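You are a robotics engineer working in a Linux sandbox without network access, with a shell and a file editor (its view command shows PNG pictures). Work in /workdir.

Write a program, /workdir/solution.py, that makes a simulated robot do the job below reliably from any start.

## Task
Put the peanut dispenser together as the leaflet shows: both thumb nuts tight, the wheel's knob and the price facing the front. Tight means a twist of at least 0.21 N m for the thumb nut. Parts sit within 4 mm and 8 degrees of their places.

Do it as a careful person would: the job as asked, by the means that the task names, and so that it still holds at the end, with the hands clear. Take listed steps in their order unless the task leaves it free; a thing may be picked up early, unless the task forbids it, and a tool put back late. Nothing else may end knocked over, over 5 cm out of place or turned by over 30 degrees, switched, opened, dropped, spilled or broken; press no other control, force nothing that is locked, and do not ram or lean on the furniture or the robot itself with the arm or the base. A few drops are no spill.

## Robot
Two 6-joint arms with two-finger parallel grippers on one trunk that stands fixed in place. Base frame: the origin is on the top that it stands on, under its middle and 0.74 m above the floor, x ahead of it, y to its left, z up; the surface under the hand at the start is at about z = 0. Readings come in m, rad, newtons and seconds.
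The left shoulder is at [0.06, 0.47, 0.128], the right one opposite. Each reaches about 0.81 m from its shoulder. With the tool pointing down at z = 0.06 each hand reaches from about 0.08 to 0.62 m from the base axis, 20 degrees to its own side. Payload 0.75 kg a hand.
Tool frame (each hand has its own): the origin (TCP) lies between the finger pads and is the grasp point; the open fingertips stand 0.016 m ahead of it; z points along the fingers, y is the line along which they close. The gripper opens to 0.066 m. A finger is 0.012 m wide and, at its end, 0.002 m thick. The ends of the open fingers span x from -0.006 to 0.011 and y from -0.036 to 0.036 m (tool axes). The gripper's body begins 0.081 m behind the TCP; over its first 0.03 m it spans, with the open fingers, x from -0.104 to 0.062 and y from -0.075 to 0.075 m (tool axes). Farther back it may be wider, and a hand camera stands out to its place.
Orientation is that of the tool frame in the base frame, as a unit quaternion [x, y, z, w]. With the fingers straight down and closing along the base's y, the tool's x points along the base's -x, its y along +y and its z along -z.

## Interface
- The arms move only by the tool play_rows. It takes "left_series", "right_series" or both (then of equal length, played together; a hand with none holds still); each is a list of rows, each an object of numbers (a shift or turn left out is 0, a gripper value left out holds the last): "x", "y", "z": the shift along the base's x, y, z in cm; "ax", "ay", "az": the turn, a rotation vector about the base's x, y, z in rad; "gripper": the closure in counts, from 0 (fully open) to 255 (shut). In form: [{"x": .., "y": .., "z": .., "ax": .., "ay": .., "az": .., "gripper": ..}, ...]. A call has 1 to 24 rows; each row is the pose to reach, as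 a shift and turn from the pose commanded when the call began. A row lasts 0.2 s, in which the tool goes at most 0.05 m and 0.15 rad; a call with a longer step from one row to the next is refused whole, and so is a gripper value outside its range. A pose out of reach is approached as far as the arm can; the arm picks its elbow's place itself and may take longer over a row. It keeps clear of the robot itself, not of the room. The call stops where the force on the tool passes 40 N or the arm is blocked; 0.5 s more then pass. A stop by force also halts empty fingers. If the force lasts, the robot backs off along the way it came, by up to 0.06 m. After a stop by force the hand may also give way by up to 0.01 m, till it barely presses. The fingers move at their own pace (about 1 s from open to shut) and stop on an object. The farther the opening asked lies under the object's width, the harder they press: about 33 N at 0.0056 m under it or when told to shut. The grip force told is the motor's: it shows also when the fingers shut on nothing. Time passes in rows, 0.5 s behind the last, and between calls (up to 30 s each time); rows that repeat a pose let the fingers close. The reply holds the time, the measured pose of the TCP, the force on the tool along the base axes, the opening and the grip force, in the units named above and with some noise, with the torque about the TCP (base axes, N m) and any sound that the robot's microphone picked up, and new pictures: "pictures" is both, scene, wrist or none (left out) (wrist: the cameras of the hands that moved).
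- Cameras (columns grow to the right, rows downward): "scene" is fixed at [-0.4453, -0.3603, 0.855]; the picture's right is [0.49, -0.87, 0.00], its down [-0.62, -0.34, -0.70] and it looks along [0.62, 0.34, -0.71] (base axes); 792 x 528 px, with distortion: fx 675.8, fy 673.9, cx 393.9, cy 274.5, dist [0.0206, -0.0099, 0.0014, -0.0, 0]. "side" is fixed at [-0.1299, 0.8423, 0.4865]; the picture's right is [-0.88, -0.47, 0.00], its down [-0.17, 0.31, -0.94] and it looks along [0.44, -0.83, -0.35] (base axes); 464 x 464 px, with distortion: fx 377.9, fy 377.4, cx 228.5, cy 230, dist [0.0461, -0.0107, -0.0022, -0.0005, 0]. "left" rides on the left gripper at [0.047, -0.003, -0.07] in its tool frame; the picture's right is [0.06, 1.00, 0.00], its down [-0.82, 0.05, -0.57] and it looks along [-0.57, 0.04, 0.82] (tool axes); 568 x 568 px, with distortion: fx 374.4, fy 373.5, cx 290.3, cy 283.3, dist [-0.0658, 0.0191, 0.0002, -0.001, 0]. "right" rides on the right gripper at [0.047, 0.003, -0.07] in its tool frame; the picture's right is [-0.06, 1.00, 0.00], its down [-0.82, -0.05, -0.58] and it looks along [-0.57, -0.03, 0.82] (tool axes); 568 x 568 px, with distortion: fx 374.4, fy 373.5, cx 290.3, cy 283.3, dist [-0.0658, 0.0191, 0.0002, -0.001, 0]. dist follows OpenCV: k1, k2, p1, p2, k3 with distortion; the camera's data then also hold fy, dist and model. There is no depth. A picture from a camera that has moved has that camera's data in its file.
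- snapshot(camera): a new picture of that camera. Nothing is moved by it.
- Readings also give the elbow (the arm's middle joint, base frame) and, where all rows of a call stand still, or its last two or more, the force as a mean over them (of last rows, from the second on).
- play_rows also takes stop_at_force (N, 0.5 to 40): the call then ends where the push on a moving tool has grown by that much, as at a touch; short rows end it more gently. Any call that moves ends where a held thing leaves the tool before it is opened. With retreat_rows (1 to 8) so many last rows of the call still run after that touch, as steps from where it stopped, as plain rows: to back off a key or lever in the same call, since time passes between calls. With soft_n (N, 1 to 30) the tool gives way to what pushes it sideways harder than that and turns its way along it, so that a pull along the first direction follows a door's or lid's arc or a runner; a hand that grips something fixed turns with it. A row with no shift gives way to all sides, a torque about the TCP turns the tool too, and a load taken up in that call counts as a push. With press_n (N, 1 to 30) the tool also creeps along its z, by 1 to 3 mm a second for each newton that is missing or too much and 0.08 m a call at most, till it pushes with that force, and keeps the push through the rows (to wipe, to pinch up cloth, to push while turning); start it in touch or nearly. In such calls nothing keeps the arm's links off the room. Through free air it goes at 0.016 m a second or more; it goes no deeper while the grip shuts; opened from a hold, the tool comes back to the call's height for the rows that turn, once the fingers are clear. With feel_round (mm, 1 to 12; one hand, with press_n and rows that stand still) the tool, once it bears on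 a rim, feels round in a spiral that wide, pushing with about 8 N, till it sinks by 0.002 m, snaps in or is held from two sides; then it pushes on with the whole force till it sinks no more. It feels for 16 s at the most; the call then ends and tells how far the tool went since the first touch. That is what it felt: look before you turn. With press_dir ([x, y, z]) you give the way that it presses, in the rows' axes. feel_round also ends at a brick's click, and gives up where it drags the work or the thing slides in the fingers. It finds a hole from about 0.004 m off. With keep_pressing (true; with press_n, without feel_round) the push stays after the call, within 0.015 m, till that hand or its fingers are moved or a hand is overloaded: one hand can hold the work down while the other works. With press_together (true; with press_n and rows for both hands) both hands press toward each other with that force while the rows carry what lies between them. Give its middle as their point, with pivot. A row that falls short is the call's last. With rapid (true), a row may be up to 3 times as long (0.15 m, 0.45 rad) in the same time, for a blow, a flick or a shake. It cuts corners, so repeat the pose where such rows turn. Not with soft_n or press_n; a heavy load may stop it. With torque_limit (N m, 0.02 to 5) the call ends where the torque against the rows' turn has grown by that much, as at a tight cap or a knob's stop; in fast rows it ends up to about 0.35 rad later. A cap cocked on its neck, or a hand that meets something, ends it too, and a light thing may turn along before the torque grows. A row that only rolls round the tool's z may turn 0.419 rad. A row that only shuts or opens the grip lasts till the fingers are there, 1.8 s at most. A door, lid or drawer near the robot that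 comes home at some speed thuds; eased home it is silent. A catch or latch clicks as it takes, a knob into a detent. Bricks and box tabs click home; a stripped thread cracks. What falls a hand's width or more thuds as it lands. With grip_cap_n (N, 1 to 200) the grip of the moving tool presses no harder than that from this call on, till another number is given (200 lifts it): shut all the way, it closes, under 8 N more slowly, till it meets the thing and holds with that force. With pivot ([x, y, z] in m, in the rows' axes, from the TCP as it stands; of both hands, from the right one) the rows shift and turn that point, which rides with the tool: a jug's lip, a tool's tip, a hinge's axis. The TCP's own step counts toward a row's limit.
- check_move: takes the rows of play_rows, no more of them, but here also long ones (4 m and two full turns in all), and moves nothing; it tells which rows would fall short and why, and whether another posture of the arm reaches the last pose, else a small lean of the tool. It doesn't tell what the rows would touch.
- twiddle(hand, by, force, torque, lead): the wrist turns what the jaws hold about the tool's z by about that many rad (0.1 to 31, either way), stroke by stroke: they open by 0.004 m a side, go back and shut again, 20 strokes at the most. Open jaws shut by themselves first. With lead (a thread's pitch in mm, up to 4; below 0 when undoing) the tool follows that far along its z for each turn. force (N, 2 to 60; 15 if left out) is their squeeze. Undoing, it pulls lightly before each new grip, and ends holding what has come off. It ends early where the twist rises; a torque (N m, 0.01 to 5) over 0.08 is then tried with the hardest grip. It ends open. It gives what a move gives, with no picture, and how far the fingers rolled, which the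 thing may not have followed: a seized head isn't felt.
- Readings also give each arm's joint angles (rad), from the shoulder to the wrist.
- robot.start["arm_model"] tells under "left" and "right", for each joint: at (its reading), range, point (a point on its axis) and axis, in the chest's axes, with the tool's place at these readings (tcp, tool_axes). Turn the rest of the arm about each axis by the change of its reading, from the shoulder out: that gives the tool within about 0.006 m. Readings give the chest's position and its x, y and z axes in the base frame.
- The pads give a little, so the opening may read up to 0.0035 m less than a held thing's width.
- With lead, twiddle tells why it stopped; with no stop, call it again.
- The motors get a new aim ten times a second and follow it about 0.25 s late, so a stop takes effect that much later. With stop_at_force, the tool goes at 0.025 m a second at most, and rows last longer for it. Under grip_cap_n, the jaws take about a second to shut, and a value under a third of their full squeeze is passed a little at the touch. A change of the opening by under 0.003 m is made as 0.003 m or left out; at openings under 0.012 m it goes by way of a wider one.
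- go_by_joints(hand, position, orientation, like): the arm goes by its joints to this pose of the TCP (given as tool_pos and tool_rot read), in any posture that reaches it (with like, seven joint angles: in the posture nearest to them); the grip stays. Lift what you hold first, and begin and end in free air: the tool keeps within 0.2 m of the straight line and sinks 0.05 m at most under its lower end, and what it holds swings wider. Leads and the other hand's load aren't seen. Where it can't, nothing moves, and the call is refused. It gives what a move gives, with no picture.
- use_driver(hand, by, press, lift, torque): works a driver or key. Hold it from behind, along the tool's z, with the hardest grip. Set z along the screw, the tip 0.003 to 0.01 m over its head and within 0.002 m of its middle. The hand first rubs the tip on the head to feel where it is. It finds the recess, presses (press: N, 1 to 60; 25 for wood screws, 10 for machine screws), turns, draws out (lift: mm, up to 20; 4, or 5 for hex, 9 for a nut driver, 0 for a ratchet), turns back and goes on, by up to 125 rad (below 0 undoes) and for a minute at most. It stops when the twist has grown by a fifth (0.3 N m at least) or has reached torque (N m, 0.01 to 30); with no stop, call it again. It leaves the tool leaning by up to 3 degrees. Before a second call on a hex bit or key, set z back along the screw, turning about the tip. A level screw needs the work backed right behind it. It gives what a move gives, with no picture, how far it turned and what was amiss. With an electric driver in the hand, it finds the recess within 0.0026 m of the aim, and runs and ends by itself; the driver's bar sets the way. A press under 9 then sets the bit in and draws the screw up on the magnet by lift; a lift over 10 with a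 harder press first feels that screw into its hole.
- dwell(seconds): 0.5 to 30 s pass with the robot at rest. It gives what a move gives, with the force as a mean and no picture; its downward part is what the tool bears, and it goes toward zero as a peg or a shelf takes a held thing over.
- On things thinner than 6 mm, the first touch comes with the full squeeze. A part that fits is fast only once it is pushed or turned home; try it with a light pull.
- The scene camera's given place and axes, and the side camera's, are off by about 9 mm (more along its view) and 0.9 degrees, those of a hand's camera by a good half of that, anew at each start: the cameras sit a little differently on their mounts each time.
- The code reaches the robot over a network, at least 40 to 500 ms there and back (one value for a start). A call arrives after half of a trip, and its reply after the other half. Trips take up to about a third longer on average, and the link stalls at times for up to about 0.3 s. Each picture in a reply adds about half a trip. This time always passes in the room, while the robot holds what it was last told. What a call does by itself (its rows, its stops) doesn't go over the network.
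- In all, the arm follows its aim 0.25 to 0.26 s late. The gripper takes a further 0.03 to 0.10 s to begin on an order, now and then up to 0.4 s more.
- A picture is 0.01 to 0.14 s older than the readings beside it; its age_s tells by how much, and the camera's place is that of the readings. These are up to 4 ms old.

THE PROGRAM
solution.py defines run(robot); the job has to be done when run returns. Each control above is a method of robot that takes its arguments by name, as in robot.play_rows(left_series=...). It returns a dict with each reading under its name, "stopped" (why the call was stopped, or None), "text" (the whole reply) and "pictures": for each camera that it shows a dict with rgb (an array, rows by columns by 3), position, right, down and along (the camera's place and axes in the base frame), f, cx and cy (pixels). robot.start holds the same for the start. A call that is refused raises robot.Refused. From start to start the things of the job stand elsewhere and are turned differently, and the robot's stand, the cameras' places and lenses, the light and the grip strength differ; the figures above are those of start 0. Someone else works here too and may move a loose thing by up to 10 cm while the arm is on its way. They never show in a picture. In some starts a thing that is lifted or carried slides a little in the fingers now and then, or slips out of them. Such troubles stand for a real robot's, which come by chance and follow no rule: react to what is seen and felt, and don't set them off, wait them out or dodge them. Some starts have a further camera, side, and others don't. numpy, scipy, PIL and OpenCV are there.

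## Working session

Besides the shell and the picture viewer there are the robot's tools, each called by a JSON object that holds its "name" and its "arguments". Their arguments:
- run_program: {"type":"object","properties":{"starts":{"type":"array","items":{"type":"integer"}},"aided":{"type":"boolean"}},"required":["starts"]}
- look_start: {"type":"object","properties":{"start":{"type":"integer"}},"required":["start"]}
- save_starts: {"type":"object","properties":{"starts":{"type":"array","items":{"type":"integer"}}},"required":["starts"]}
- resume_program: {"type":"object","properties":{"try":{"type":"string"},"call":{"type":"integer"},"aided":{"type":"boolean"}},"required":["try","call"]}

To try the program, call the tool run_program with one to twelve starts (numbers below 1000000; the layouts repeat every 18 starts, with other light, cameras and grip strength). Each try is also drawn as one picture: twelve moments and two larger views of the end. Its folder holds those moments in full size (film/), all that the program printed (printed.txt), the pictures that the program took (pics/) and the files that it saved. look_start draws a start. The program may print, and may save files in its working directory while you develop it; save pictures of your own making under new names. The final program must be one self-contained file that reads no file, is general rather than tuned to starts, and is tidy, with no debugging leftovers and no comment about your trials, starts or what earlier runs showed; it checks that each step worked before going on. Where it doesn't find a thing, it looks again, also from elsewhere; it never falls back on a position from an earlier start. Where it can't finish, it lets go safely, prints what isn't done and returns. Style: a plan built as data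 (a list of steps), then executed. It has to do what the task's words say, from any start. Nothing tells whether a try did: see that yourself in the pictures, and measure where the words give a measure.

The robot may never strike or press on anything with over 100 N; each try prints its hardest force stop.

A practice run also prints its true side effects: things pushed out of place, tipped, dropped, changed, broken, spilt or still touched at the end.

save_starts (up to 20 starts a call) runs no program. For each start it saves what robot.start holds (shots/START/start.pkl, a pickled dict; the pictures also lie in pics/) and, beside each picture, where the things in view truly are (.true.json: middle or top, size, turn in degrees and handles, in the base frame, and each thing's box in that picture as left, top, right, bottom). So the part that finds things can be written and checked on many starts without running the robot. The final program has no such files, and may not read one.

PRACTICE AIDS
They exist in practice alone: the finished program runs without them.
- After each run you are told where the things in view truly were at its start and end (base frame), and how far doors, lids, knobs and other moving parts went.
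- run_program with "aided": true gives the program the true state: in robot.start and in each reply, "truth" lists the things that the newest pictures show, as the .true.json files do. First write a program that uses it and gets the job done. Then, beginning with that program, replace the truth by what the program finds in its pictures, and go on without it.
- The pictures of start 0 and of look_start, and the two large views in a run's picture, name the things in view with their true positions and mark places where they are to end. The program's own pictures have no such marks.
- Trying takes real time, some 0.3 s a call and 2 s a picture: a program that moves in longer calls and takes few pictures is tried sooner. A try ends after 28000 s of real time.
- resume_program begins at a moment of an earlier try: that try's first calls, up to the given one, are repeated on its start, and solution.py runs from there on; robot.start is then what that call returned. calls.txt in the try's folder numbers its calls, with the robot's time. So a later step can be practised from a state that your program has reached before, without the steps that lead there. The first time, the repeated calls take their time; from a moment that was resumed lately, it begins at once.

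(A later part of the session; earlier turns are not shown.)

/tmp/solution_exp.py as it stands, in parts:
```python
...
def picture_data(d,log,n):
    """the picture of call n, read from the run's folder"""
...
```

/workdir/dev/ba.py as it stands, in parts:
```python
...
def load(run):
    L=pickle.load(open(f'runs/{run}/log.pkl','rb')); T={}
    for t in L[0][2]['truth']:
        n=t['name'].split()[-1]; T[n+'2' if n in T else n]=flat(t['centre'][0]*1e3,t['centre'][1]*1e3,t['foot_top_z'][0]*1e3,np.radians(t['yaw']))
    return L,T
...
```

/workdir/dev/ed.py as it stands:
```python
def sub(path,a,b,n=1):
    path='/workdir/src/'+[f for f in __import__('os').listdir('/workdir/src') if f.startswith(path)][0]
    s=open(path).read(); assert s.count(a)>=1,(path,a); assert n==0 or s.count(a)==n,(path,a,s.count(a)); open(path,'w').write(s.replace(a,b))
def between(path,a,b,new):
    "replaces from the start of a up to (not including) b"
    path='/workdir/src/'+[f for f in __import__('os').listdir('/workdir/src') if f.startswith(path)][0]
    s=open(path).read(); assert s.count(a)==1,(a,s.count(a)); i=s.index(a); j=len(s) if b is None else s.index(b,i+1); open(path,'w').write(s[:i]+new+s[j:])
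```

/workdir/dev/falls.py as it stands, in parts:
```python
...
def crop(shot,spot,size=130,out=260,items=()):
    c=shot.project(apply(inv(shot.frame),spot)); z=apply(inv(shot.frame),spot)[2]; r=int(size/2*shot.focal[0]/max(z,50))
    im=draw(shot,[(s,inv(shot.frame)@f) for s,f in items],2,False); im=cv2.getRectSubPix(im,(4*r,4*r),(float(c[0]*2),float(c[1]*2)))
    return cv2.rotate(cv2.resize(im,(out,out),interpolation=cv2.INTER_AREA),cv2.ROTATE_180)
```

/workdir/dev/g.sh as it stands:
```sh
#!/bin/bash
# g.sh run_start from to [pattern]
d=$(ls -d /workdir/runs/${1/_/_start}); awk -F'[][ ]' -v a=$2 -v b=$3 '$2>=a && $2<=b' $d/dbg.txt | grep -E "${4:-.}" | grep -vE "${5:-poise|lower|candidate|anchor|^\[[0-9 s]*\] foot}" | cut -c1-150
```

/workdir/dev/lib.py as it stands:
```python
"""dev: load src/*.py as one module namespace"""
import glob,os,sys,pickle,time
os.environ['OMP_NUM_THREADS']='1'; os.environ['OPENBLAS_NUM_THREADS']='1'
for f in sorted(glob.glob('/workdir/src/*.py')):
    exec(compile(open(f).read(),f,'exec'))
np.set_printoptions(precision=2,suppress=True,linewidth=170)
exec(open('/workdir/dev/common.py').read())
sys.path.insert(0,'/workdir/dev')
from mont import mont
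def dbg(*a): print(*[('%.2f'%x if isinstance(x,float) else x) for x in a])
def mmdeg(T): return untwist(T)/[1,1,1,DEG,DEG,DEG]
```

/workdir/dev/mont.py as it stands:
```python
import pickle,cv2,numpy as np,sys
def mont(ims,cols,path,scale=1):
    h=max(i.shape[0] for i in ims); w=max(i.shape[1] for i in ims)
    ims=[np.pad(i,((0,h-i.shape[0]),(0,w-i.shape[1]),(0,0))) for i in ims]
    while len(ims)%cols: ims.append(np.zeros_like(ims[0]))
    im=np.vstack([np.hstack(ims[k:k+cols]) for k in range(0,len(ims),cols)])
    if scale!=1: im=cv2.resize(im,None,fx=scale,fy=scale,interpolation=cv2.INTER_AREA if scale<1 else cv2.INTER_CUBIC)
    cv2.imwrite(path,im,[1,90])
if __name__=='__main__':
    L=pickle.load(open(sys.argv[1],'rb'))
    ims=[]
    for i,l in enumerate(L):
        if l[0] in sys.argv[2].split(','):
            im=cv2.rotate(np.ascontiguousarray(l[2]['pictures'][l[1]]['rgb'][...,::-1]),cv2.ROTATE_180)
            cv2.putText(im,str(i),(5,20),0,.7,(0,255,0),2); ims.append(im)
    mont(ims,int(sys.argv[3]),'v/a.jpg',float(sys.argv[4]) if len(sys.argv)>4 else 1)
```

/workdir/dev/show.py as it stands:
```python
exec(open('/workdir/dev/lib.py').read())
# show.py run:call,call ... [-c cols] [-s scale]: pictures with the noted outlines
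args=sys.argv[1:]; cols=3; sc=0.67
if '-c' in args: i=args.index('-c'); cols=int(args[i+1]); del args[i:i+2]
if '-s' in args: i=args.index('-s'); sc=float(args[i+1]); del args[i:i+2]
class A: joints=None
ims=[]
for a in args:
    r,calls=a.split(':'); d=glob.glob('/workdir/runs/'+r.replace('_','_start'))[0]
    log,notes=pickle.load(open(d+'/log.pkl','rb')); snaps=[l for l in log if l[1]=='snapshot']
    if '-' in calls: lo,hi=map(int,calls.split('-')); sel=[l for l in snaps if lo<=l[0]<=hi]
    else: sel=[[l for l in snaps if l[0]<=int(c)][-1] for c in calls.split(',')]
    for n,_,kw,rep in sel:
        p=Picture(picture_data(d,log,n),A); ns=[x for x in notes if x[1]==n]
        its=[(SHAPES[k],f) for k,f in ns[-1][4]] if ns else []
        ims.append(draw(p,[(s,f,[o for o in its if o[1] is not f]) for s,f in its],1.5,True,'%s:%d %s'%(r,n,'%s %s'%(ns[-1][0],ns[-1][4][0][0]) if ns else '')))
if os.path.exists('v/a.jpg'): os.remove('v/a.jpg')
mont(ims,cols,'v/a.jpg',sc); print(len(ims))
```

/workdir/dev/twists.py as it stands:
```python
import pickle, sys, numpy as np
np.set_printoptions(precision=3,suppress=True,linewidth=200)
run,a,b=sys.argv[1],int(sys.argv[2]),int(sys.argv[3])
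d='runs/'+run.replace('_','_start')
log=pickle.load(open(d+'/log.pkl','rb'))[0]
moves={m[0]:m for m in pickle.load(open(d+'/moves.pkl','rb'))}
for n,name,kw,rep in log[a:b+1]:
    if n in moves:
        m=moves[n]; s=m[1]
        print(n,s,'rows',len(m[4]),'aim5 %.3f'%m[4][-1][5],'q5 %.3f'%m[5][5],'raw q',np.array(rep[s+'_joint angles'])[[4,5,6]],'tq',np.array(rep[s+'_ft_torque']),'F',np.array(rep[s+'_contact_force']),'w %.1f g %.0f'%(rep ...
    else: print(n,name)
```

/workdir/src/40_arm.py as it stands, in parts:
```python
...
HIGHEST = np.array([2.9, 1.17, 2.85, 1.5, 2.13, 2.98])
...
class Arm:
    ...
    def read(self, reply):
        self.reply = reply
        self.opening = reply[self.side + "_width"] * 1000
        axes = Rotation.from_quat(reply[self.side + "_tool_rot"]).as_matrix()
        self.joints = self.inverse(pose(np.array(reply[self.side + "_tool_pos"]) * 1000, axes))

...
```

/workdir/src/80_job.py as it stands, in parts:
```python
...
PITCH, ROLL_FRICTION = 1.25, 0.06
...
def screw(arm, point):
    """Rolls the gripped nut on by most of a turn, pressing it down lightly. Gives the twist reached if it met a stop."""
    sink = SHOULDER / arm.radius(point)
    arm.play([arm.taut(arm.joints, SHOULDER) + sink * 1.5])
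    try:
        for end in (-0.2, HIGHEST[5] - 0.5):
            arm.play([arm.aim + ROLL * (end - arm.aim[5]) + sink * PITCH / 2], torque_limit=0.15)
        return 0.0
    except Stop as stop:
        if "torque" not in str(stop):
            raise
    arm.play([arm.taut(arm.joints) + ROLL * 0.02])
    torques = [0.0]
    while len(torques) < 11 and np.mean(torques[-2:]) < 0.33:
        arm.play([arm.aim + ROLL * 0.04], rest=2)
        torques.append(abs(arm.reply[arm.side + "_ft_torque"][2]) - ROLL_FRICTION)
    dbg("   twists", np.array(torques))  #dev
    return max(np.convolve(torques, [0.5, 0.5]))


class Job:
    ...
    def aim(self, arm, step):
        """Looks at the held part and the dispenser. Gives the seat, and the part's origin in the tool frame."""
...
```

```bash
cd /workdir && cat > /tmp/e.py <<'EOF'
exec(open('dev/ed.py').read())
sub('80','''    """Rolls the gripped nut on by most of a turn, pressing it down lightly. Gives the twist reached if it met a stop."""''',
'''    """Rolls the gripped nut on by most of a turn, pressing it down lightly. Gives the twist reached if it met a stop.

    Fingers that sit on the nut's corners first slip round onto its flats, and only there does the twist build up.
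    """''')
sub('80','''    while len(torques) < 11 and np.mean(torques[-2:]) < 0.33:''','''    while len(torques) < 24 and arm.aim[5] < HIGHEST[5] - 0.04 and np.mean(torques[-2:]) < 0.33:''')
sub('80','''torques.append(abs(arm.reply[arm.side + "_ft_torque"][2]) - ROLL_FRICTION)''','''torques.append(arm.reply[arm.side + "_ft_torque"][2] - ROLL_FRICTION)''')
EOF
python /tmp/e.py; cat dev/t_plan.py; grep -E "CHECKPOINT|TROUBLE|found|FETCH" runs/031_start99/dbg.txt | awk -F'[][ ]' '$2>=280' | cut -c1-170 | head -60; cat runs/031_start99/printed.txt | head -30
```

```text
exec(open('/workdir/dev/lib.py').read())
def load_job(path):
    st=pickle.load(open(path,'rb'))
    job=object.__new__(Job); job.arms=[object.__new__(Arm) for _ in range(2)]
    for a,d in zip(job.arms,st['arms']): a.trim=pose(); a.hold=a.load=None; a.__dict__.update(d); a.trim=pose()
    job.bench=object.__new__(Bench); job.bench.arms=job.arms; job.bench.ceiling=0
    job.bench.things=[Thing(*t) for t in st['things']]; job.loose=[job.bench.things[i] for i in st['loose']]
    job.built={n:job.bench.things[i] for n,i in st['built'].items()}; job.foot=job.built['foot']; job.done=st['done']; job.last_seen={}
    return job
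def sorts(gs): return [(s[0].side,s[1].point[2],s[2],s[3],round(float(g.cost),2)) for s,g in gs.items()]
if __name__=='__main__':
  for path in sys.argv[1:]:
    job=load_job(path); step=job.pending[0]; b=job.bench
    print(path,step.name,[(a.errors[:6]/DEG).round(1) for a in job.arms])
    for thing in job.loose:
        if thing.kind==step.kind:
            print(' picks',sorts(b.grasps(thing,thing.frame)))
            print(' places',sorts(b.grasps(thing,job.seat(step),step.depth+25,PARTING,care=2)))
            for o in b.moves(thing,step,job.seat(step),True): print('  move',o[0],o[2] and (o[2].arm.side,o[2].tilt),o[4] if o[4] is None else o[4][:2,3])
[297 479s] TROUBLE the left arm stopped: stopped in row 7 (left hand): the held thing left the tool; the commanded pose is now the measured one
[303 489s] CHECKPOINT 4 left nut call 303 real 626s cpu 40s
[303 489s] FETCH left nut nut left tilt 20 [0.87] None
[918 1313s] TROUBLE the nut does not get tight
[925 1325s] CHECKPOINT 5 left nut call 925 real 1662s cpu 52s
[1553 2059s] TROUBLE the nut does not get tight
[1560 2072s] CHECKPOINT 6 left nut call 1560 real 2630s cpu 63s
[2208 2830s] TROUBLE the nut does not get tight
[2215 2842s] CHECKPOINT 7 left nut call 2215 real 3628s cpu 73s
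[2339 2993s] CHECKPOINT 8 right nut call 2339 real 3827s cpu 76s
[2348 3014s] found nut 0.80 [ 79.38  -8.62  14.8  124.35  90.  ] 62.20
[2357 3043s] found nut 0.77 [ 77.82  -9.58  14.8  125.4   90.  ] 175.99
[2357 3043s] TROUBLE no hand can get at the nut
[2361 3062s] CHECKPOINT 9 right nut call 2361 real 3886s cpu 90s
[2361 3062s] TROUBLE no hand can get at the nut
[2364 3066s] CHECKPOINT 10 right nut call 2364 real 3890s cpu 91s
[2364 3066s] TROUBLE no hand can get at the nut
[2367 3070s] CHECKPOINT 11 right nut call 2367 real 3894s cpu 92s
[2367 3070s] TROUBLE no hand can get at the nut
[2370 3073s] CHECKPOINT 12 right nut call 2370 real 3897s cpu 93s
[2370 3073s] TROUBLE no hand can get at the nut
[2373 3077s] CHECKPOINT 13 right nut call 2373 real 3901s cpu 94s
[2373 3077s] TROUBLE no hand can get at the nut
While trying to tighten the left thumb nut: the left arm stopped: stopped in row 7 (left hand): the held thing left the tool; the commanded pose is now the measured one.
While trying to tighten the left thumb nut: the nut does not get tight.
While trying to tighten the left thumb nut: the nut does not get tight.
While trying to tighten the left thumb nut: the nut does not get tight.
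While trying to tighten the right thumb nut: no hand can get at the nut.
While trying to tighten the right thumb nut: no hand can get at the nut.
While trying to tighten the right thumb nut: no hand can get at the nut.
While trying to tighten the right thumb nut: no hand can get at the nut.
While trying to tighten the right thumb nut: no hand can get at the nut.
While trying to tighten the right thumb nut: no hand can get at the nut.
Giving up: no hand can get at the nut.
Not done: tighten the right thumb nut.
Not done: hang the spout in the bridge.
Not done: set the housing in the spout.
Not done: lay the wheel in the notches, knob to the front.
Not done: set the hopper in the housing.
Not done: put the lid on the hopper.
Not done: stand the price plate in its slot, price to the front.
```

```bash
cd /workdir && dev/g.sh 031_100 680 900 "FETCH|TROUBLE|ATTEMPT|placed|host|track|in hand|found|  at |CHECK|gripped" XXX
```

```text
[689 1425s] gripped 55.20 28.70 [ 0.12 -0.   -0.91 -0.   -0.   -0.  ]
[696 1446s]    in hand 0.69 601 [-0.87 -0.01 -0.13  0.03  0.   -0.11]
[696 1446s]    track 0.59 592 [ 0.09 -0.44  0.21 -0.15 -0.1  -0.02]
[696 1446s]    at [ 0.33 -2.2  30.92 -0.44 -0.14  0.51]
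[699 1452s]    in hand 0.70 600 [-0.01  0.   -0.   -0.01  0.02  0.  ]
[699 1452s]    track 0.66 527 [-0.58  0.3   0.26 -0.04  0.16 -0.03]
[699 1452s]    at [ 0.36  0.22 13.31  0.97  0.15 -0.02]
[702 1458s] ATTEMPT hopper [0. 0.] [ 0.1  -0.02  4.99] 0.49 q2 1.39
[708 1466s]    in hand 0.70 600 [ 0.   -0.    0.02 -0.01  0.06 -0.01]
[708 1466s]    track 0.53 414 [-0.63 -0.13 -0.64 -0.01  0.05 -0.07]
[708 1466s]    at [-1.06 -0.17  1.38 -0.05 -0.79 -0.1 ]
[714 1478s]    track 0.46 533 [ 0.65 -0.78  0.27 -0.03 -0.16 -0.05]
[714 1478s] placed hopper 0.66 650 2.85 14.19 [ 5.96 -0.47  4.99  0.06 -9.36 -1.57]
[717 1492s]    track 0.72 750 [0.06 1.47 0.83 0.21 0.14 0.26]
[717 1492s] placed hopper 0.73 471 3.25 15.01 [  6.24  -1.42   5.15  -0.47 -10.02  -1.82]
[720 1503s]    track 0.64 876 [ 0.18 -0.3   0.35  0.29 -0.1   0.19]
[720 1503s] placed hopper 0.58 484 3.36 15.97 [  6.83  -2.6    6.24  -0.25 -10.02  -2.31]
[723 1515s]    track 0.72 670 [ 0.05 -0.14  0.78  0.07 -0.   -0.1 ]
[723 1515s] placed hopper 0.80 502 3.20 15.19 [ 6.18 -1.28  5.46 -0.38 -9.92 -1.79]
[726 1526s]    track 0.65 851 [-0.05 -1.21  0.61  0.33 -0.13  0.11]
[726 1526s] placed hopper 0.58 473 3.73 16.13 [  6.5   -2.14   6.07   0.08 -10.27  -2.21]
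[729 1537s]    track 0.77 785 [ 0.24  2.39 -0.06  0.08 -0.02 -0.25]
[729 1537s] placed hopper 0.84 555 3.03 14.86 [ 6.15 -0.71  5.37 -0.06 -9.73 -1.65]
[732 1548s]    track 0.67 836 [-0.26 -1.16 -0.3   0.12 -0.28  0.07]
[732 1548s] placed hopper 0.67 469 2.67 15.16 [ 6.36 -0.43  5.78 -0.1  -9.62 -1.89]
[732 1548s] TROUBLE not in its seat: the hopper
[736 1561s]    track 0.72 775 [-0.82  0.43  0.79  0.15  0.19  0.09]
[736 1561s] CHECKPOINT 9 hopper call 736 real 1772s cpu 79s
[736 1561s] FETCH hopper hopper left tilt 30 [inf, 2.62] [140.   0.]
[750 1592s] gripped 55.20 28.50 [ 0.85  0.   -0.21 -0.   -0.    0.  ]
[759 1623s]    in hand 0.83 576 [ 0.2   0.04 -0.85 -0.01  0.06 -0.04]
[771 1641s] FETCH hopper hopper right tilt 40 [1.14, 1.68] None
[775 1659s]    track 0.63 811 [ 0.38 -1.72  0.99  0.46 -0.38 -0.26]
[775 1659s]    host 0.66 338 [ 0.28 -0.27  0.03  0.   -0.02 -0.3 ]
[795 1693s] gripped 55.20 28.50 [-0.07  0.    0.47  0.   -0.   -0.  ]
[801 1706s]    in hand 0.70 600 [-0.1  -0.02 -0.63  0.13 -0.06 -0.02]
[801 1706s]    track 0.54 719 [ 0.21 -0.42  3.53 -0.56 -0.2   0.25]
[801 1706s]    at [ 1.01  0.38 29.84 -0.53  0.01 -0.4 ]
[804 1712s]    in hand 0.70 599 [-0.05  0.01  0.04 -0.    0.01  0.01]
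[804 1712s]    track 0.63 447 [-0.15 -0.56  1.9   0.04 -0.02 -0.17]
[804 1712s]    at [-0.58 -0.32 11.21  0.5   0.05  0.11]
[810 1724s] ATTEMPT hopper [0. 0.] [0.33 2.79 8.54] 4.04 q2 1.39
[811 1724s]    in hand 0.67 599 [-0.01  0.   -0.01  0.    0.01  0.01]
[811 1724s]    track 0.61 487 [-0.15  0.29  0.19  0.02 -0.04 -0.09]
[811 1724s]    at [ 0.61  2.92  8.35  0.45 -0.23 -0.06]
[827 1750s] ATTEMPT hopper [0. 0.] [-0.52  2.44  8.74] 4.24 q2 1.39
[828 1750s]    in hand 0.67 600 [ 0.01  0.    0.01  0.   -0.01  0.01]
[828 1750s]    track 0.64 456 [-0.27 -0.21  0.32  0.01 -0.02  0.02]
[828 1750s]    at [-0.74  2.7   8.42  0.4  -0.17  0.08]
[835 1762s] ATTEMPT hopper [0. 0.] [ 0.65 -0.29  4.24] -0.26 q2 1.41
[842 1772s] TROUBLE nothing bears the hopper where its seat should be
[853 1806s]    in hand 0.72 613 [-2.91 -0.02  3.34  0.14  0.09  0.26]
[869 1842s]    track 0.75 787 [0.57 2.61 0.79 0.1  0.17 0.26]
[869 1842s] placed wheel 0.69 245 0.97 0.01 [ 0.42  0.65 -0.27 -0.57  0.03  0.69]
[869 1842s] CHECKPOINT 10 hopper call 869 real 2050s cpu 97s
[869 1842s] FETCH hopper hopper right tilt 40 [1.14, 1.61] None
[872 1854s]    track 0.65 800 [ 0.01 -1.45  1.27  0.42 -0.43 -0.29]
[872 1854s]    host 0.70 342 [ 0.2  -0.2   0.02  0.   -0.02  0.36]
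[897 1905s] gripped 55.20 29.20 [ 0.01  0.   -1.72  0.    0.   -0.  ]
```

```bash
cd /workdir && python dev/twists.py 031_100 700 714 | cut -c1-220; dev/g.sh 031_100 699 714 "." XXX; python dev/show.py 031_100:699,708,714,717,804,811 -c 3
```

```text
700 right rows 3 aim5 2.231 q5 2.228 raw q [0.565 1.107 2.229] tq [-0.05 -0.08  0.02] F [-4.8 -5.4 -2.3] w 55.2 g 29 
701 right rows 3 aim5 2.231 q5 2.231 raw q [0.567 1.108 2.229] tq [ 0.09 -0.16 -0.15] F [-7.5 -5.6 -4.2] w 55.2 g 30 
702 right rows 3 aim5 2.231 q5 2.232 raw q [0.567 1.108 2.231] tq [-0.18  0.11  0.06] F [-4.3 -3.1 -1.8] w 55.2 g 28 
703 right rows 3 aim5 2.243 q5 2.243 raw q [0.567 1.105 2.241] tq [-0.09  0.15  0.11] F [-2.1 -3.7 -0.4] w 55.2 g 29 
704 right rows 3 aim5 2.243 q5 2.239 raw q [0.567 1.101 2.238] tq [ 0.18 -0.06 -0.03] F [-1.3 -2.7  2.9] w 55.2 g 28 
705 right rows 3 aim5 2.243 q5 2.239 raw q [0.569 1.101 2.238] tq [ 0.12 -0.39 -0.14] F [-4.  -3.7  1. ] w 55.2 g 30 
706 right rows 3 aim5 2.243 q5 2.239 raw q [0.569 1.101 2.238] tq [ 0.1  -0.04  0.06] F [-2.2 -2.5  4.3] w 55.2 g 29 
707 right rows 3 aim5 2.243 q5 2.239 raw q [0.567 1.101 2.238] tq [-0.02  0.    0.07] F [-1.1 -1.2  6.1] w 55.2 g 29 
708 snapshot
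709 right rows 2 aim5 2.239 q5 2.236 raw q [0.571 1.101 2.236] tq [0.02 0.08 0.09] F [6.2 5.4 3.4] w 55.2 g 29 
710 right rows 4 aim5 2.239 q5 2.236 raw q [0.567 1.101 2.236] tq [-0.01  0.17  0.12] F [7.2 5.8 2.3] w 66.0 g 0 
711 right rows 3 aim5 2.239 q5 2.242 raw q [0.567 1.127 2.239] tq [ 0.13 -0.12 -0.1 ] F [-0.2  0.5 -5.9] w 66.0 g 0 
712 right rows 3 aim5 2.285 q5 2.279 raw q [0.546 1.173 2.279] tq [ 0.21 -0.08 -0.09] F [-7.1 -7.6 -5.8] w 66.0 g 0 
713 right rows 5 aim5 2.355 q5 2.347 raw q [0.522 1.295 2.347] tq [ 0.22 -0.06 -0.11] F [-8.2 -7.5 -7.8] w 66.0 g 0 
714 snapshot
[699 1452s]    in hand 0.70 600 [-0.01  0.   -0.   -0.01  0.02  0.  ]
[699 1452s]    track 0.66 527 [-0.58  0.3   0.26 -0.04  0.16 -0.03]
[699 1452s] aim hopper
[699 1452s]    at [ 0.36  0.22 13.31  0.97  0.15 -0.02]
[699 1452s]       poise [0.37 0.   0.11 0.05] 0.81 [0.   1.38 0.   0.   0.   0.  ] [ 0.  0. -3.  0. -0.  5.]
[700 1455s]       lower 5.10 [-0.15  0.43] [0.   6.67 0.   0.   0.   0.  ] [-4.8, -5.4, -2.3]
[701 1456s]       lower 1.39 [0.22 0.06] [0.   6.67 0.   0.   0.   0.  ] [-7.5, -5.6, -4.2]
[702 1458s]       lower 0.49 [0.02 0.1 ] [0.   2.65 0.   0.   0.   0.  ] [-4.3, -3.1, -1.8]
[702 1458s] ATTEMPT hopper [0. 0.] [ 0.1  -0.02  4.99] 0.49 q2 1.39
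[703 1460s]       lower 8.86 [-0.41 -0.19] [ 1.51  7.21 -0.    0.    0.    7.01] [-2.1, -3.7, -0.4]
[704 1461s]       lower 6.83 [0.18 0.08] [ 0.    4.9   2.46  0.    0.   -0.  ] [-1.3, -2.7, 2.9]
[705 1463s]       lower 6.83 [ 0.18 -0.03] [ 0.    6.36  0.    0.    0.   -0.  ] [-4.0, -3.7, 1.0]
[706 1464s]       lower 6.83 [ 0.18 -0.03] [ 0.    9.11  0.    0.    0.   -0.  ] [-2.2, -2.5, 4.3]
[707 1466s]       lower 6.75 [ 0.02 -0.27] [ 0.   12.11  0.    0.    0.   -0.  ] [-1.1, -1.2, 6.1]
[708 1466s]    in hand 0.70 600 [ 0.   -0.    0.02 -0.01  0.06 -0.01]
[708 1466s]    track 0.53 414 [-0.63 -0.13 -0.64 -0.01  0.05 -0.07]
[708 1466s] aim hopper
[708 1466s]    at [-1.06 -0.17  1.38 -0.05 -0.79 -0.1 ]
[714 1478s]    track 0.46 533 [ 0.65 -0.78  0.27 -0.03 -0.16 -0.05]
[714 1478s] placed hopper 0.66 650 2.85 14.19 [ 5.96 -0.47  4.99  0.06 -9.36 -1.57]
[714 1478s]    route 561.94 38.71 40.00 36.92
6
```

View /workdir/v/a.jpg

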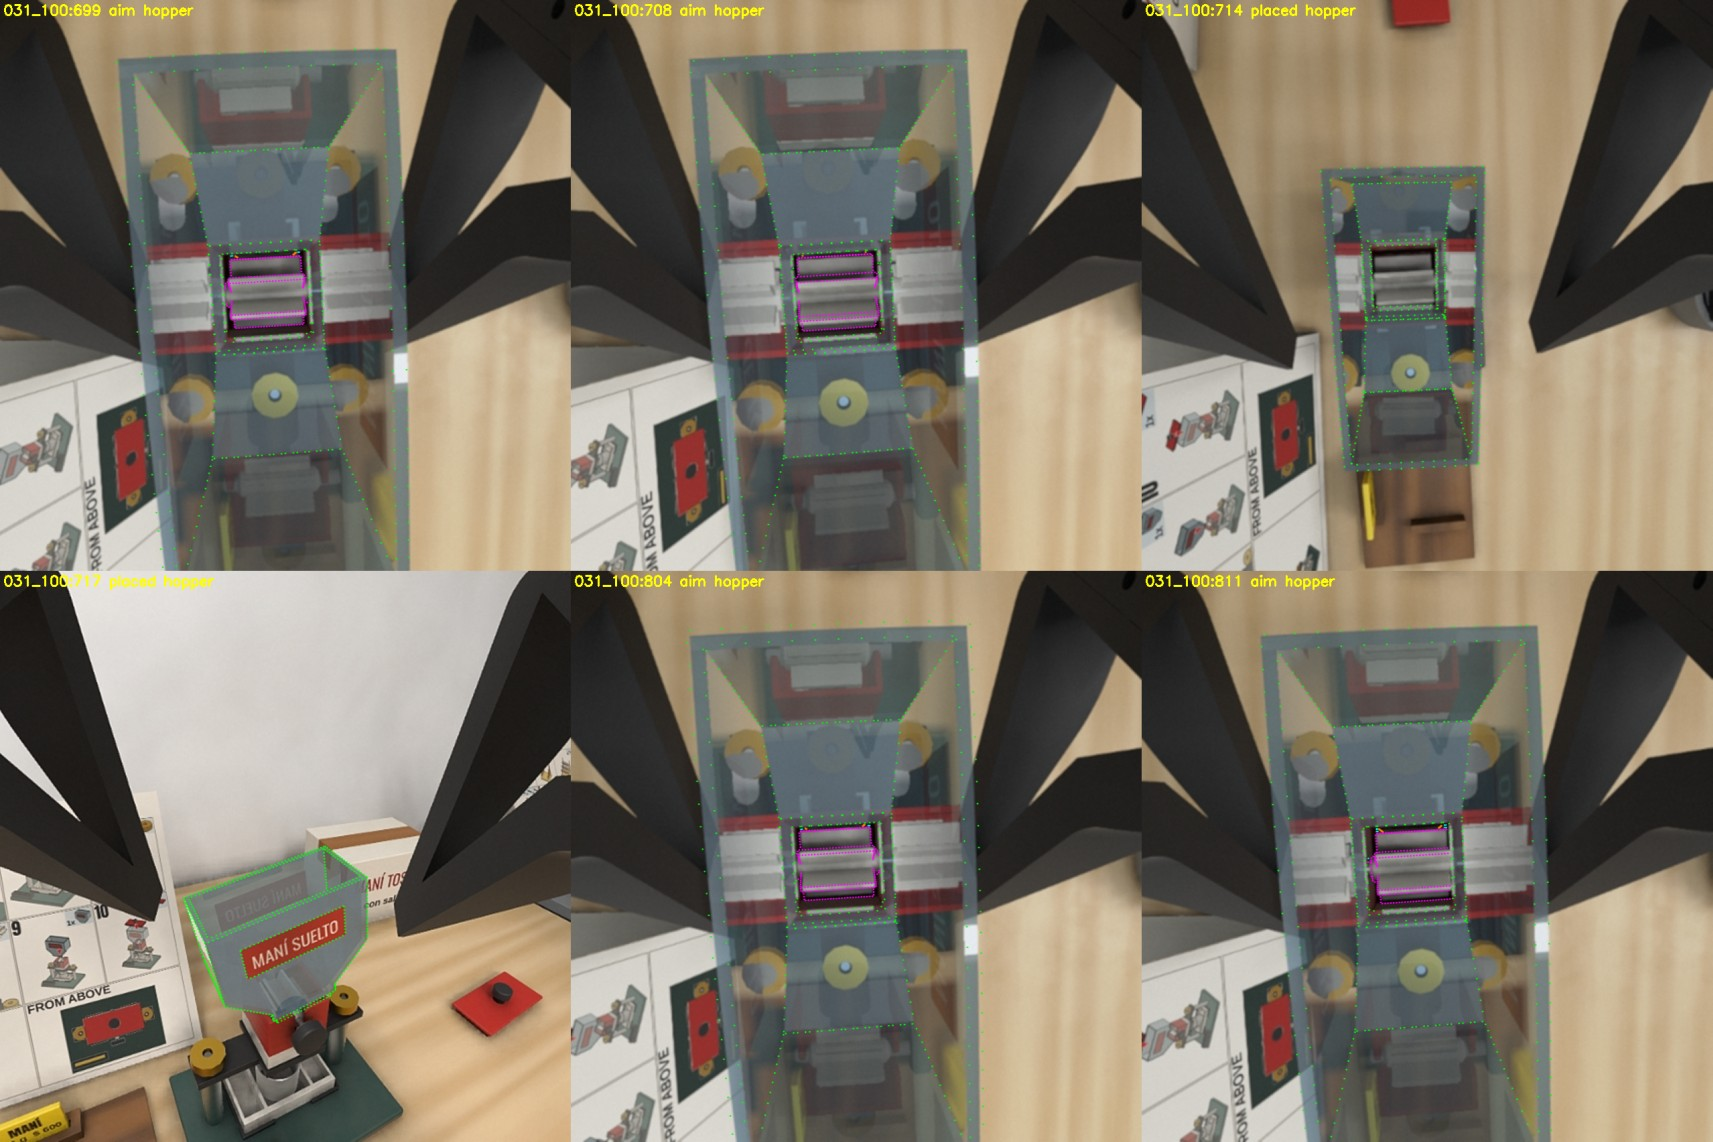

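```bash
cd /workdir && dev/g.sh 031_100 640 699 "FETCH|TROUBLE|ATTEMPT|placed|host|track|in hand|found|  at |CHECK|gripped|take" XXX; dev/g.sh 031_100 801 842 "." XXX | cut -c1-140 | head -60;  dev/g.sh 031_100 897 960 "FETCH|TROUBLE|ATTEMPT|placed|host|track|in hand|found|  at |CHECK|gripped" XXX
```

```text
[645 1342s] ATTEMPT wheel [0. 0.] [ 0.48 -0.13 31.2 ] -0.30 q2 1.32
[648 1345s]    in hand 0.58 268 [-0.   -0.   -0.01  0.02 -0.12 -0.  ]
[648 1345s]    track 0.67 519 [ 0.12 -0.32  0.12 -0.07 -0.01 -0.1 ]
[648 1345s]    host 0.75 217 [ 0.04  0.02 -0.01 -0.02 -0.01  0.08]
[648 1345s]    at [ 0.06 -0.2  23.29 -1.02 -1.08 -0.2 ]
[654 1356s] ATTEMPT wheel [0. 0.] [ 1.92  0.17 15.86] 0.36 q2 1.38
[660 1363s]    in hand 0.56 268 [-0.02  0.02 -0.03 -0.01 -0.02 -0.03]
[660 1363s]    track 0.62 510 [-0.29  0.04 -0.35  0.15  0.14  0.11]
[660 1363s]    host 0.76 200 [ 0.12  0.06  0.01 -0.04 -0.01 -0.23]
[660 1363s]    at [ 0.17 -0.4  -0.12 -0.29 -2.11  0.05]
[667 1375s]    track 0.66 647 [-0.13 -0.04 -0.19 -0.03 -0.05 -0.03]
[667 1375s] placed wheel 0.65 356 0.70 -0.55 [ 0.25 -0.18 -0.53  0.02 -3.05 -0.03]
[667 1375s] CHECKPOINT 8 hopper call 667 real 1579s cpu 61s
[667 1375s] FETCH hopper hopper right tilt 40 [1.14, 1.61] None
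[671 1389s]    track 0.72 833 [ 0.43  0.26  0.9   0.12 -0.11  0.06]
[671 1389s]    host 0.76 338 [ 0.21 -0.11  0.05  0.   -0.04  0.01]
[675 1402s] take hopper 0.73 [-1.23  0.71  1.52 -0.02  0.24 -0.15]
[677 1405s] take hopper 0.72 [-0.17 -0.65  0.62  0.01 -0.05  0.01]
[689 1425s] gripped 55.20 28.70 [ 0.12 -0.   -0.91 -0.   -0.   -0.  ]
[696 1446s]    in hand 0.69 601 [-0.87 -0.01 -0.13  0.03  0.   -0.11]
[696 1446s]    track 0.59 592 [ 0.09 -0.44  0.21 -0.15 -0.1  -0.02]
[696 1446s]    at [ 0.33 -2.2  30.92 -0.44 -0.14  0.51]
[699 1452s]    in hand 0.70 600 [-0.01  0.   -0.   -0.01  0.02  0.  ]
[699 1452s]    track 0.66 527 [-0.58  0.3   0.26 -0.04  0.16 -0.03]
[699 1452s]    at [ 0.36  0.22 13.31  0.97  0.15 -0.02]
[801 1706s]    in hand 0.70 600 [-0.1  -0.02 -0.63  0.13 -0.06 -0.02]
[801 1706s]    track 0.54 719 [ 0.21 -0.42  3.53 -0.56 -0.2   0.25]
[801 1706s] aim hopper
[801 1706s]    at [ 1.01  0.38 29.84 -0.53  0.01 -0.4 ]
[801 1706s]       poise [ 5.08 -0.   18.43 -2.5 ] 15.84 [  9.66 -10.09  66.67   0.   -62.47 -35.4 ] [0. 0. 0. 0. 0. 0.]
[802 1711s]       poise [-0.5   0.   -1.18  0.08] -1.82 [-0.   -0.14 -4.28  0.    0.    0.  ] [ 1.  0. -2.  0.  0.  0.]
[803 1712s]       poise [-0.32  0.   -0.   -0.13] -0.84 [-0.   -1.51 -0.    0.    0.   -0.  ] [ 1.  0. -2.  0.  0.  1.]
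[804 1712s]    in hand 0.70 599 [-0.05  0.01  0.04 -0.    0.01  0.01]
[804 1712s]    track 0.63 447 [-0.15 -0.56  1.9   0.04 -0.02 -0.17]
[804 1712s] aim hopper
[804 1712s]    at [-0.58 -0.32 11.21  0.5   0.05  0.11]
[804 1712s]       poise [-0.7   0.    0.49  0.06] -1.29 [-1.33 -3.77  1.76  0.    0.    0.  ] [ 1.  0. -2.  0.  0.  1.]
[805 1716s]       poise [ 0.46  0.   -0.71  0.26] -1.93 [ 0.88 -1.63 -2.58  0.    0.    0.  ] [ 1.  0. -2. -0.  0.  1.]
[806 1718s]       poise [-0.73  0.   -0.54  0.09] -1.22 [-1.4  -0.74 -1.96  0.    0.    0.  ] [ 1.  0. -2. -0.  0.  2.]
[807 1720s]       poise [-0.43  0.   -0.13  0.21] 0.10 [-0.82  0.67 -0.    0.    0.    0.  ] [ 1.  0. -2. -0.  0.  1.]
[808 1721s]       poise [ 0.2   0.   -0.02  0.27] 0.61 [ 0.    1.35 -0.    0.    0.    0.  ] [ 1.  0. -2. -0.  0.  1.]
[809 1722s]       lower 6.48 [-2.44  0.11] [0.  6.7 0.  0.  0.  0. ] [-4.0, -4.1, -2.2]
[810 1724s]       lower 4.04 [-2.79  0.31] [0.   6.68 0.   0.   0.   0.  ] [-2.1, -2.3, 0.3]
[810 1724s] ATTEMPT hopper [0. 0.] [0.33 2.79 8.54] 4.04 q2 1.39
[811 1724s]    in hand 0.67 599 [-0.01  0.   -0.01  0.    0.01  0.01]
[811 1724s]    track 0.61 487 [-0.15  0.29  0.19  0.02 -0.04 -0.09]
[811 1724s] aim hopper
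[811 1724s]    at [ 0.61  2.92  8.35  0.45 -0.23 -0.06]
[811 1724s]       poise [ 2.42 -0.    0.98  0.33] -4.69 [  4.6  -11.65   3.55   0.     0.     0.  ] [ 1.  0. -2. -0.  0.  1.]
[812 1727s]       poise [ 0.07  0.   -1.78  0.51] -0.62 [ 0.    3.89 -6.42  0.    0.    7.2 ] [ 1.  0. -3. -0. -0.  1.]
[813 1728s]       poise [-1.43  0.   -1.02 -0.28] 0.12 [-2.72  3.19 -3.67  0.    0.   -0.  ] [ 1.  0. -3. -0. -0.  8.]
[814 1730s]       poise [-1.34  0.    0.2  -0.44] 2.17 [-2.54  3.76  0.    0.    0.   -6.21] [ 1.  0. -3.  1. -0.  8.]
[815 1731s]       poise [-0.24  0.    1.53 -0.05] 2.11 [-0.   -0.06  5.52  0.    0.   -0.  ] [ 1.  0. -3.  3. -0.  8.]
[816 1733s]       poise [1.19 0.   0.1  0.26] -0.19 [ 2.27 -0.48  0.    0.    0.    0.  ] [ 1.  0. -4.  3. -0.  8.]
[817 1734s]       poise [-0.45  0.   -0.64  0.31] -0.81 [-0.86  0.36 -2.31  0.    0.    0.  ] [ 1.  0. -4.  3. -0.  8.]
[818 1736s]       poise [ 2.42  0.   -0.55  0.11] 0.51 [ 4.59  2.71 -1.98  0.    0.    0.  ] [ 1.  0. -4.  1. -0.  8.]
[819 1737s]       poise [-0.17  0.   -0.38  0.2 ] 2.70 [-0.    6.42 -0.    0.    0.    0.  ] [ 0.  0. -4.  1. -0.  6.]
[820 1739s]       poise [-0.    0.    1.94 -0.01] 3.58 [-0.    1.64  7.    0.    0.   -0.  ] [ 0.  2. -4.  1. -0.  6.]
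[821 1740s]       poise [-1.77  0.    0.42  0.36] -0.00 [-3.37 -1.08  1.52  0.    0.    0.  ] [ 0.  1. -4.  1. -0.  6.]
[822 1742s]       poise [ 1.67  0.   -0.17  0.26] -1.22 [ 3.18 -1.74 -0.    0.    0.    0.  ] [ 0.  1. -2.  1. -0.  6.]
[823 1744s]       poise [-2.08  0.   -0.4   0.2 ] -2.40 [-3.95 -3.45 -0.    0.    0.    0.  ] [-1.  1. -2.  1. -0.  6.]
[824 1745s]       poise [-0.06  0.   -1.42  0.33] -1.76 [-0.    0.67 -5.13  0.    0.    0.  ] [-1.  1. -2.  1.  1.  6.]
[826 1748s]       lower 8.87 [-2.07 -1.54] [0.   6.69 0.   0.   0.   0.  ] [-2.9, -3.4, 1.5]
[827 1750s]       lower 4.24 [-2.44 -0.54] [0.   6.66 0.   0.   0.   0.  ] [-6.6, -7.2, -4.9]
[827 1750s] ATTEMPT hopper [0. 0.] [-0.52  2.44  8.74] 4.24 q2 1.39
[828 1750s]    in hand 0.67 600 [ 0.01  0.    0.01  0.   -0.01  0.01]
[828 1750s]    track 0.64 456 [-0.27 -0.21  0.32  0.01 -0.02  0.02]
[828 1750s] aim hopper
[828 1750s]    at [-0.74  2.7   8.42  0.4  -0.17  0.08]
[828 1750s]       poise [ 1.3  -0.    2.    0.36] -4.82 [  2.47 -14.74   7.22   0.     0.     0.  ] [-1.  1. -2.  1.  1.  4.]
[829 1752s]       poise [ 0.52  0.   -1.2   0.29] -0.44 [ 1.    2.66 -4.33  0.    0.    0.  ] [-1.  1. -4.  1.  0.  4.]
[830 1754s]       poise [ 0.83  0.   -0.15 -0.02] 0.16 [ 1.58  0.86 -0.    0.    0.   -0.  ] [-1.  1. -4.  1.  0.  9.]
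[831 1755s]       poise [-0.63  0.    0.26  0.  ] 1.37 [-1.19  2.05  0.    0.    0.    0.  ] [-1.  1. -4.  1.  0.  9.]
[832 1757s]       poise [-0.12  0.    0.74 -0.03] 2.04 [-0.    2.    2.68  0.    0.   -0.  ] [-1.  1. -4.  2.  0.  9.]
[833 1758s]       poise [-0.39  0.    0.33  0.22] -0.29 [-0.   -1.37  0.    0.    0.    0.  ] [-1. -0.  1.  2.  0.  9.]
[834 1760s]       lower 3.30 [-0.07  1.11] [0.   6.69 0.   0.   0.   0.  ] [-1.7, -2.0, 1.0]
[835 1762s]       lower -0.26 [0.29 0.65] [0.   6.32 0.   0.   0.   0.  ] [1.5, 1.8, 3.5]
[835 1762s] ATTEMPT hopper [0. 0.] [ 0.65 -0.29  4.24] -0.26 q2 1.41
[836 1763s]       lower 7.87 [-0.33  1.32] [ 2.33  9.28 -3.17  0.    0.    0.  ] [-5.1, -5.8, -3.1]
[837 1765s]       lower 5.60 [-0.32  0.11] [ 2.04  9.11 -2.94  0.    0.    0.  ] [-7.7, -7.6, -5.9]
[838 1766s]       lower 4.71 [-1.2  -0.73] [0.   6.32 0.   0.   0.   0.  ] [-3.4, -3.8, -0.4]
[839 1768s]       lower 1.37 [-0.29  0.14] [0.   6.01 5.02 0.   0.   0.  ] [1.9, 0.8, 6.0]
[840 1769s]       lower 1.37 [-0.19  0.14] [0.   2.48 0.   0.   0.   0.  ] [-2.0, -3.3, 2.0]
[841 1771s]       lower 1.37 [-0.18  0.04] [0.   5.62 0.   0.   0.   0.  ] [1.8, 1.4, 6.6]
[842 1772s]       lower 1.00 [-0.47 -0.61] [0.   8.37 0.   0.   0.   0.  ] [3.5, 3.1, 9.5]
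[897 1905s] gripped 55.20 29.20 [ 0.01  0.   -1.72  0.    0.   -0.  ]
[906 1936s]    in hand 0.71 598 [-0.35  0.   -0.18  0.33  0.18 -0.03]
[906 1936s]    track 0.53 643 [ 0.16 -0.79  3.03 -0.6  -0.08  0.6 ]
[906 1936s]    at [ 0.15 -2.75 27.02 -1.02  0.07 -0.21]
[909 1942s]    in hand 0.67 598 [ 0.   -0.01  0.01 -0.02 -0.04 -0.03]
[909 1942s]    track 0.56 542 [-1.15  0.16  0.65  0.01  0.17  0.1 ]
[909 1942s]    at [-0.11  0.67 13.92  0.84  0.23 -0.18]
[922 1966s] ATTEMPT hopper [0. 0.] [ 0.17 -0.32  4.61] 0.11 q2 1.40
[928 1974s]    in hand 0.72 598 [ 0.02  0.01 -0.02 -0.01  0.09  0.02]
[928 1974s]    track 0.59 338 [ 0.38 -1.33  0.23  0.12 -0.09 -0.06]
[928 1974s]    at [-3.   -0.35 -3.03 -0.62 -0.77  0.15]
[934 1985s]    track 0.60 379 [-0.38  0.02  0.61 -0.03  0.02  0.14]
[934 1985s] placed hopper 0.72 636 2.49 -4.14 [-2.72  0.34 -4.48 -0.09  0.28  0.06]
[937 1999s]    track 0.73 738 [ 1.15  3.49  0.62  0.16  0.07 -0.43]
[937 1999s] placed hopper 0.76 467 1.43 0.93 [-0.6  -1.3   0.66 -0.11 -0.2   0.79]
[940 2010s]    track 0.63 876 [-0.09 -0.71  0.61 -0.08 -0.15 -0.09]
[940 2010s] placed hopper 0.63 469 2.03 1.04 [ 0.41 -1.89  0.93  0.11 -0.06  0.63]
[940 2010s] CHECKPOINT 11 lid call 940 real 2232s cpu 113s
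[940 2010s] FETCH lid lid right tilt 50 [1.25, 1.73] None
[943 2021s]    track 0.56 713 [ 0.27  0.48  1.66 -0.02 -0.23  0.02]
[943 2021s]    host 0.59 571 [-0.02  0.15 -0.01  0.07  0.01  0.06]
[960 2059s] gripped 22.30 29.10 [-0.51  0.    0.13 -0.    0.01 -0.  ]
```

```bash
cd /workdir && ls runs/031_start100/pics | sed -n 1,3p; python - <<'EOF'
import glob,cv2,numpy as np
def f(n):
    return [p for p in glob.glob('/workdir/runs/031_start100/pics/*.png')+glob.glob('/workdir/runs/031_start100/pics/*.jpg') if p.split('/')[-1].startswith('%03d_'%n)]
print(f(708),f(928))
EOF
cat dev/show.py | head -30
```

```text
000_left.json
000_left.png
000_right.json
[] []
exec(open('/workdir/dev/lib.py').read())
# show.py run:call,call ... [-c cols] [-s scale]: pictures with the noted outlines
args=sys.argv[1:]; cols=3; sc=0.67
if '-c' in args: i=args.index('-c'); cols=int(args[i+1]); del args[i:i+2]
if '-s' in args: i=args.index('-s'); sc=float(args[i+1]); del args[i:i+2]
class A: joints=None
ims=[]
for a in args:
    r,calls=a.split(':'); d=glob.glob('/workdir/runs/'+r.replace('_','_start'))[0]
    log,notes=pickle.load(open(d+'/log.pkl','rb')); snaps=[l for l in log if l[1]=='snapshot']
    if '-' in calls: lo,hi=map(int,calls.split('-')); sel=[l for l in snaps if lo<=l[0]<=hi]
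    else: sel=[[l for l in snaps if l[0]<=int(c)][-1] for c in calls.split(',')]
    for n,_,kw,rep in sel:
        p=Picture(picture_data(d,log,n),A); ns=[x for x in notes if x[1]==n]
        its=[(SHAPES[k],f) for k,f in ns[-1][4]] if ns else []
        ims.append(draw(p,[(s,f,[o for o in its if o[1] is not f]) for s,f in its],1.5,True,'%s:%d %s'%(r,n,'%s %s'%(ns[-1][0],ns[-1][4][0][0]) if ns else '')))
if os.path.exists('v/a.jpg'): os.remove('v/a.jpg')
mont(ims,cols,'v/a.jpg',sc); print(len(ims))
```

```bash
cd /workdir && cat > dev/crop.py <<'EOF'
exec(open('/workdir/dev/lib.py').read())
# crop.py run:call,call x0 y0 x1 y1 scale
r,calls=sys.argv[1].split(':'); x0,y0,x1,y1=map(int,sys.argv[2:6]); sc=float(sys.argv[6])
d=glob.glob('/workdir/runs/'+r.replace('_','_start'))[0]
log,notes=pickle.load(open(d+'/log.pkl','rb'))
ims=[]
for n in map(int,calls.split(',')):
    im=np.ascontiguousarray(picture_data(d,log,n)['rgb'][y0:y1,x0:x1,::-1]); im=cv2.resize(im,None,fx=sc,fy=sc,interpolation=cv2.INTER_CUBIC)
    cv2.putText(im,str(n),(5,18),0,0.6,(0,255,255),2); ims.append(im)
cv2.imwrite('v/a.jpg',np.hstack(ims))
EOF
python dev/crop.py 031_100:699,708,909,928 150 150 400 480 1.8
```

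```text
(no output)
```

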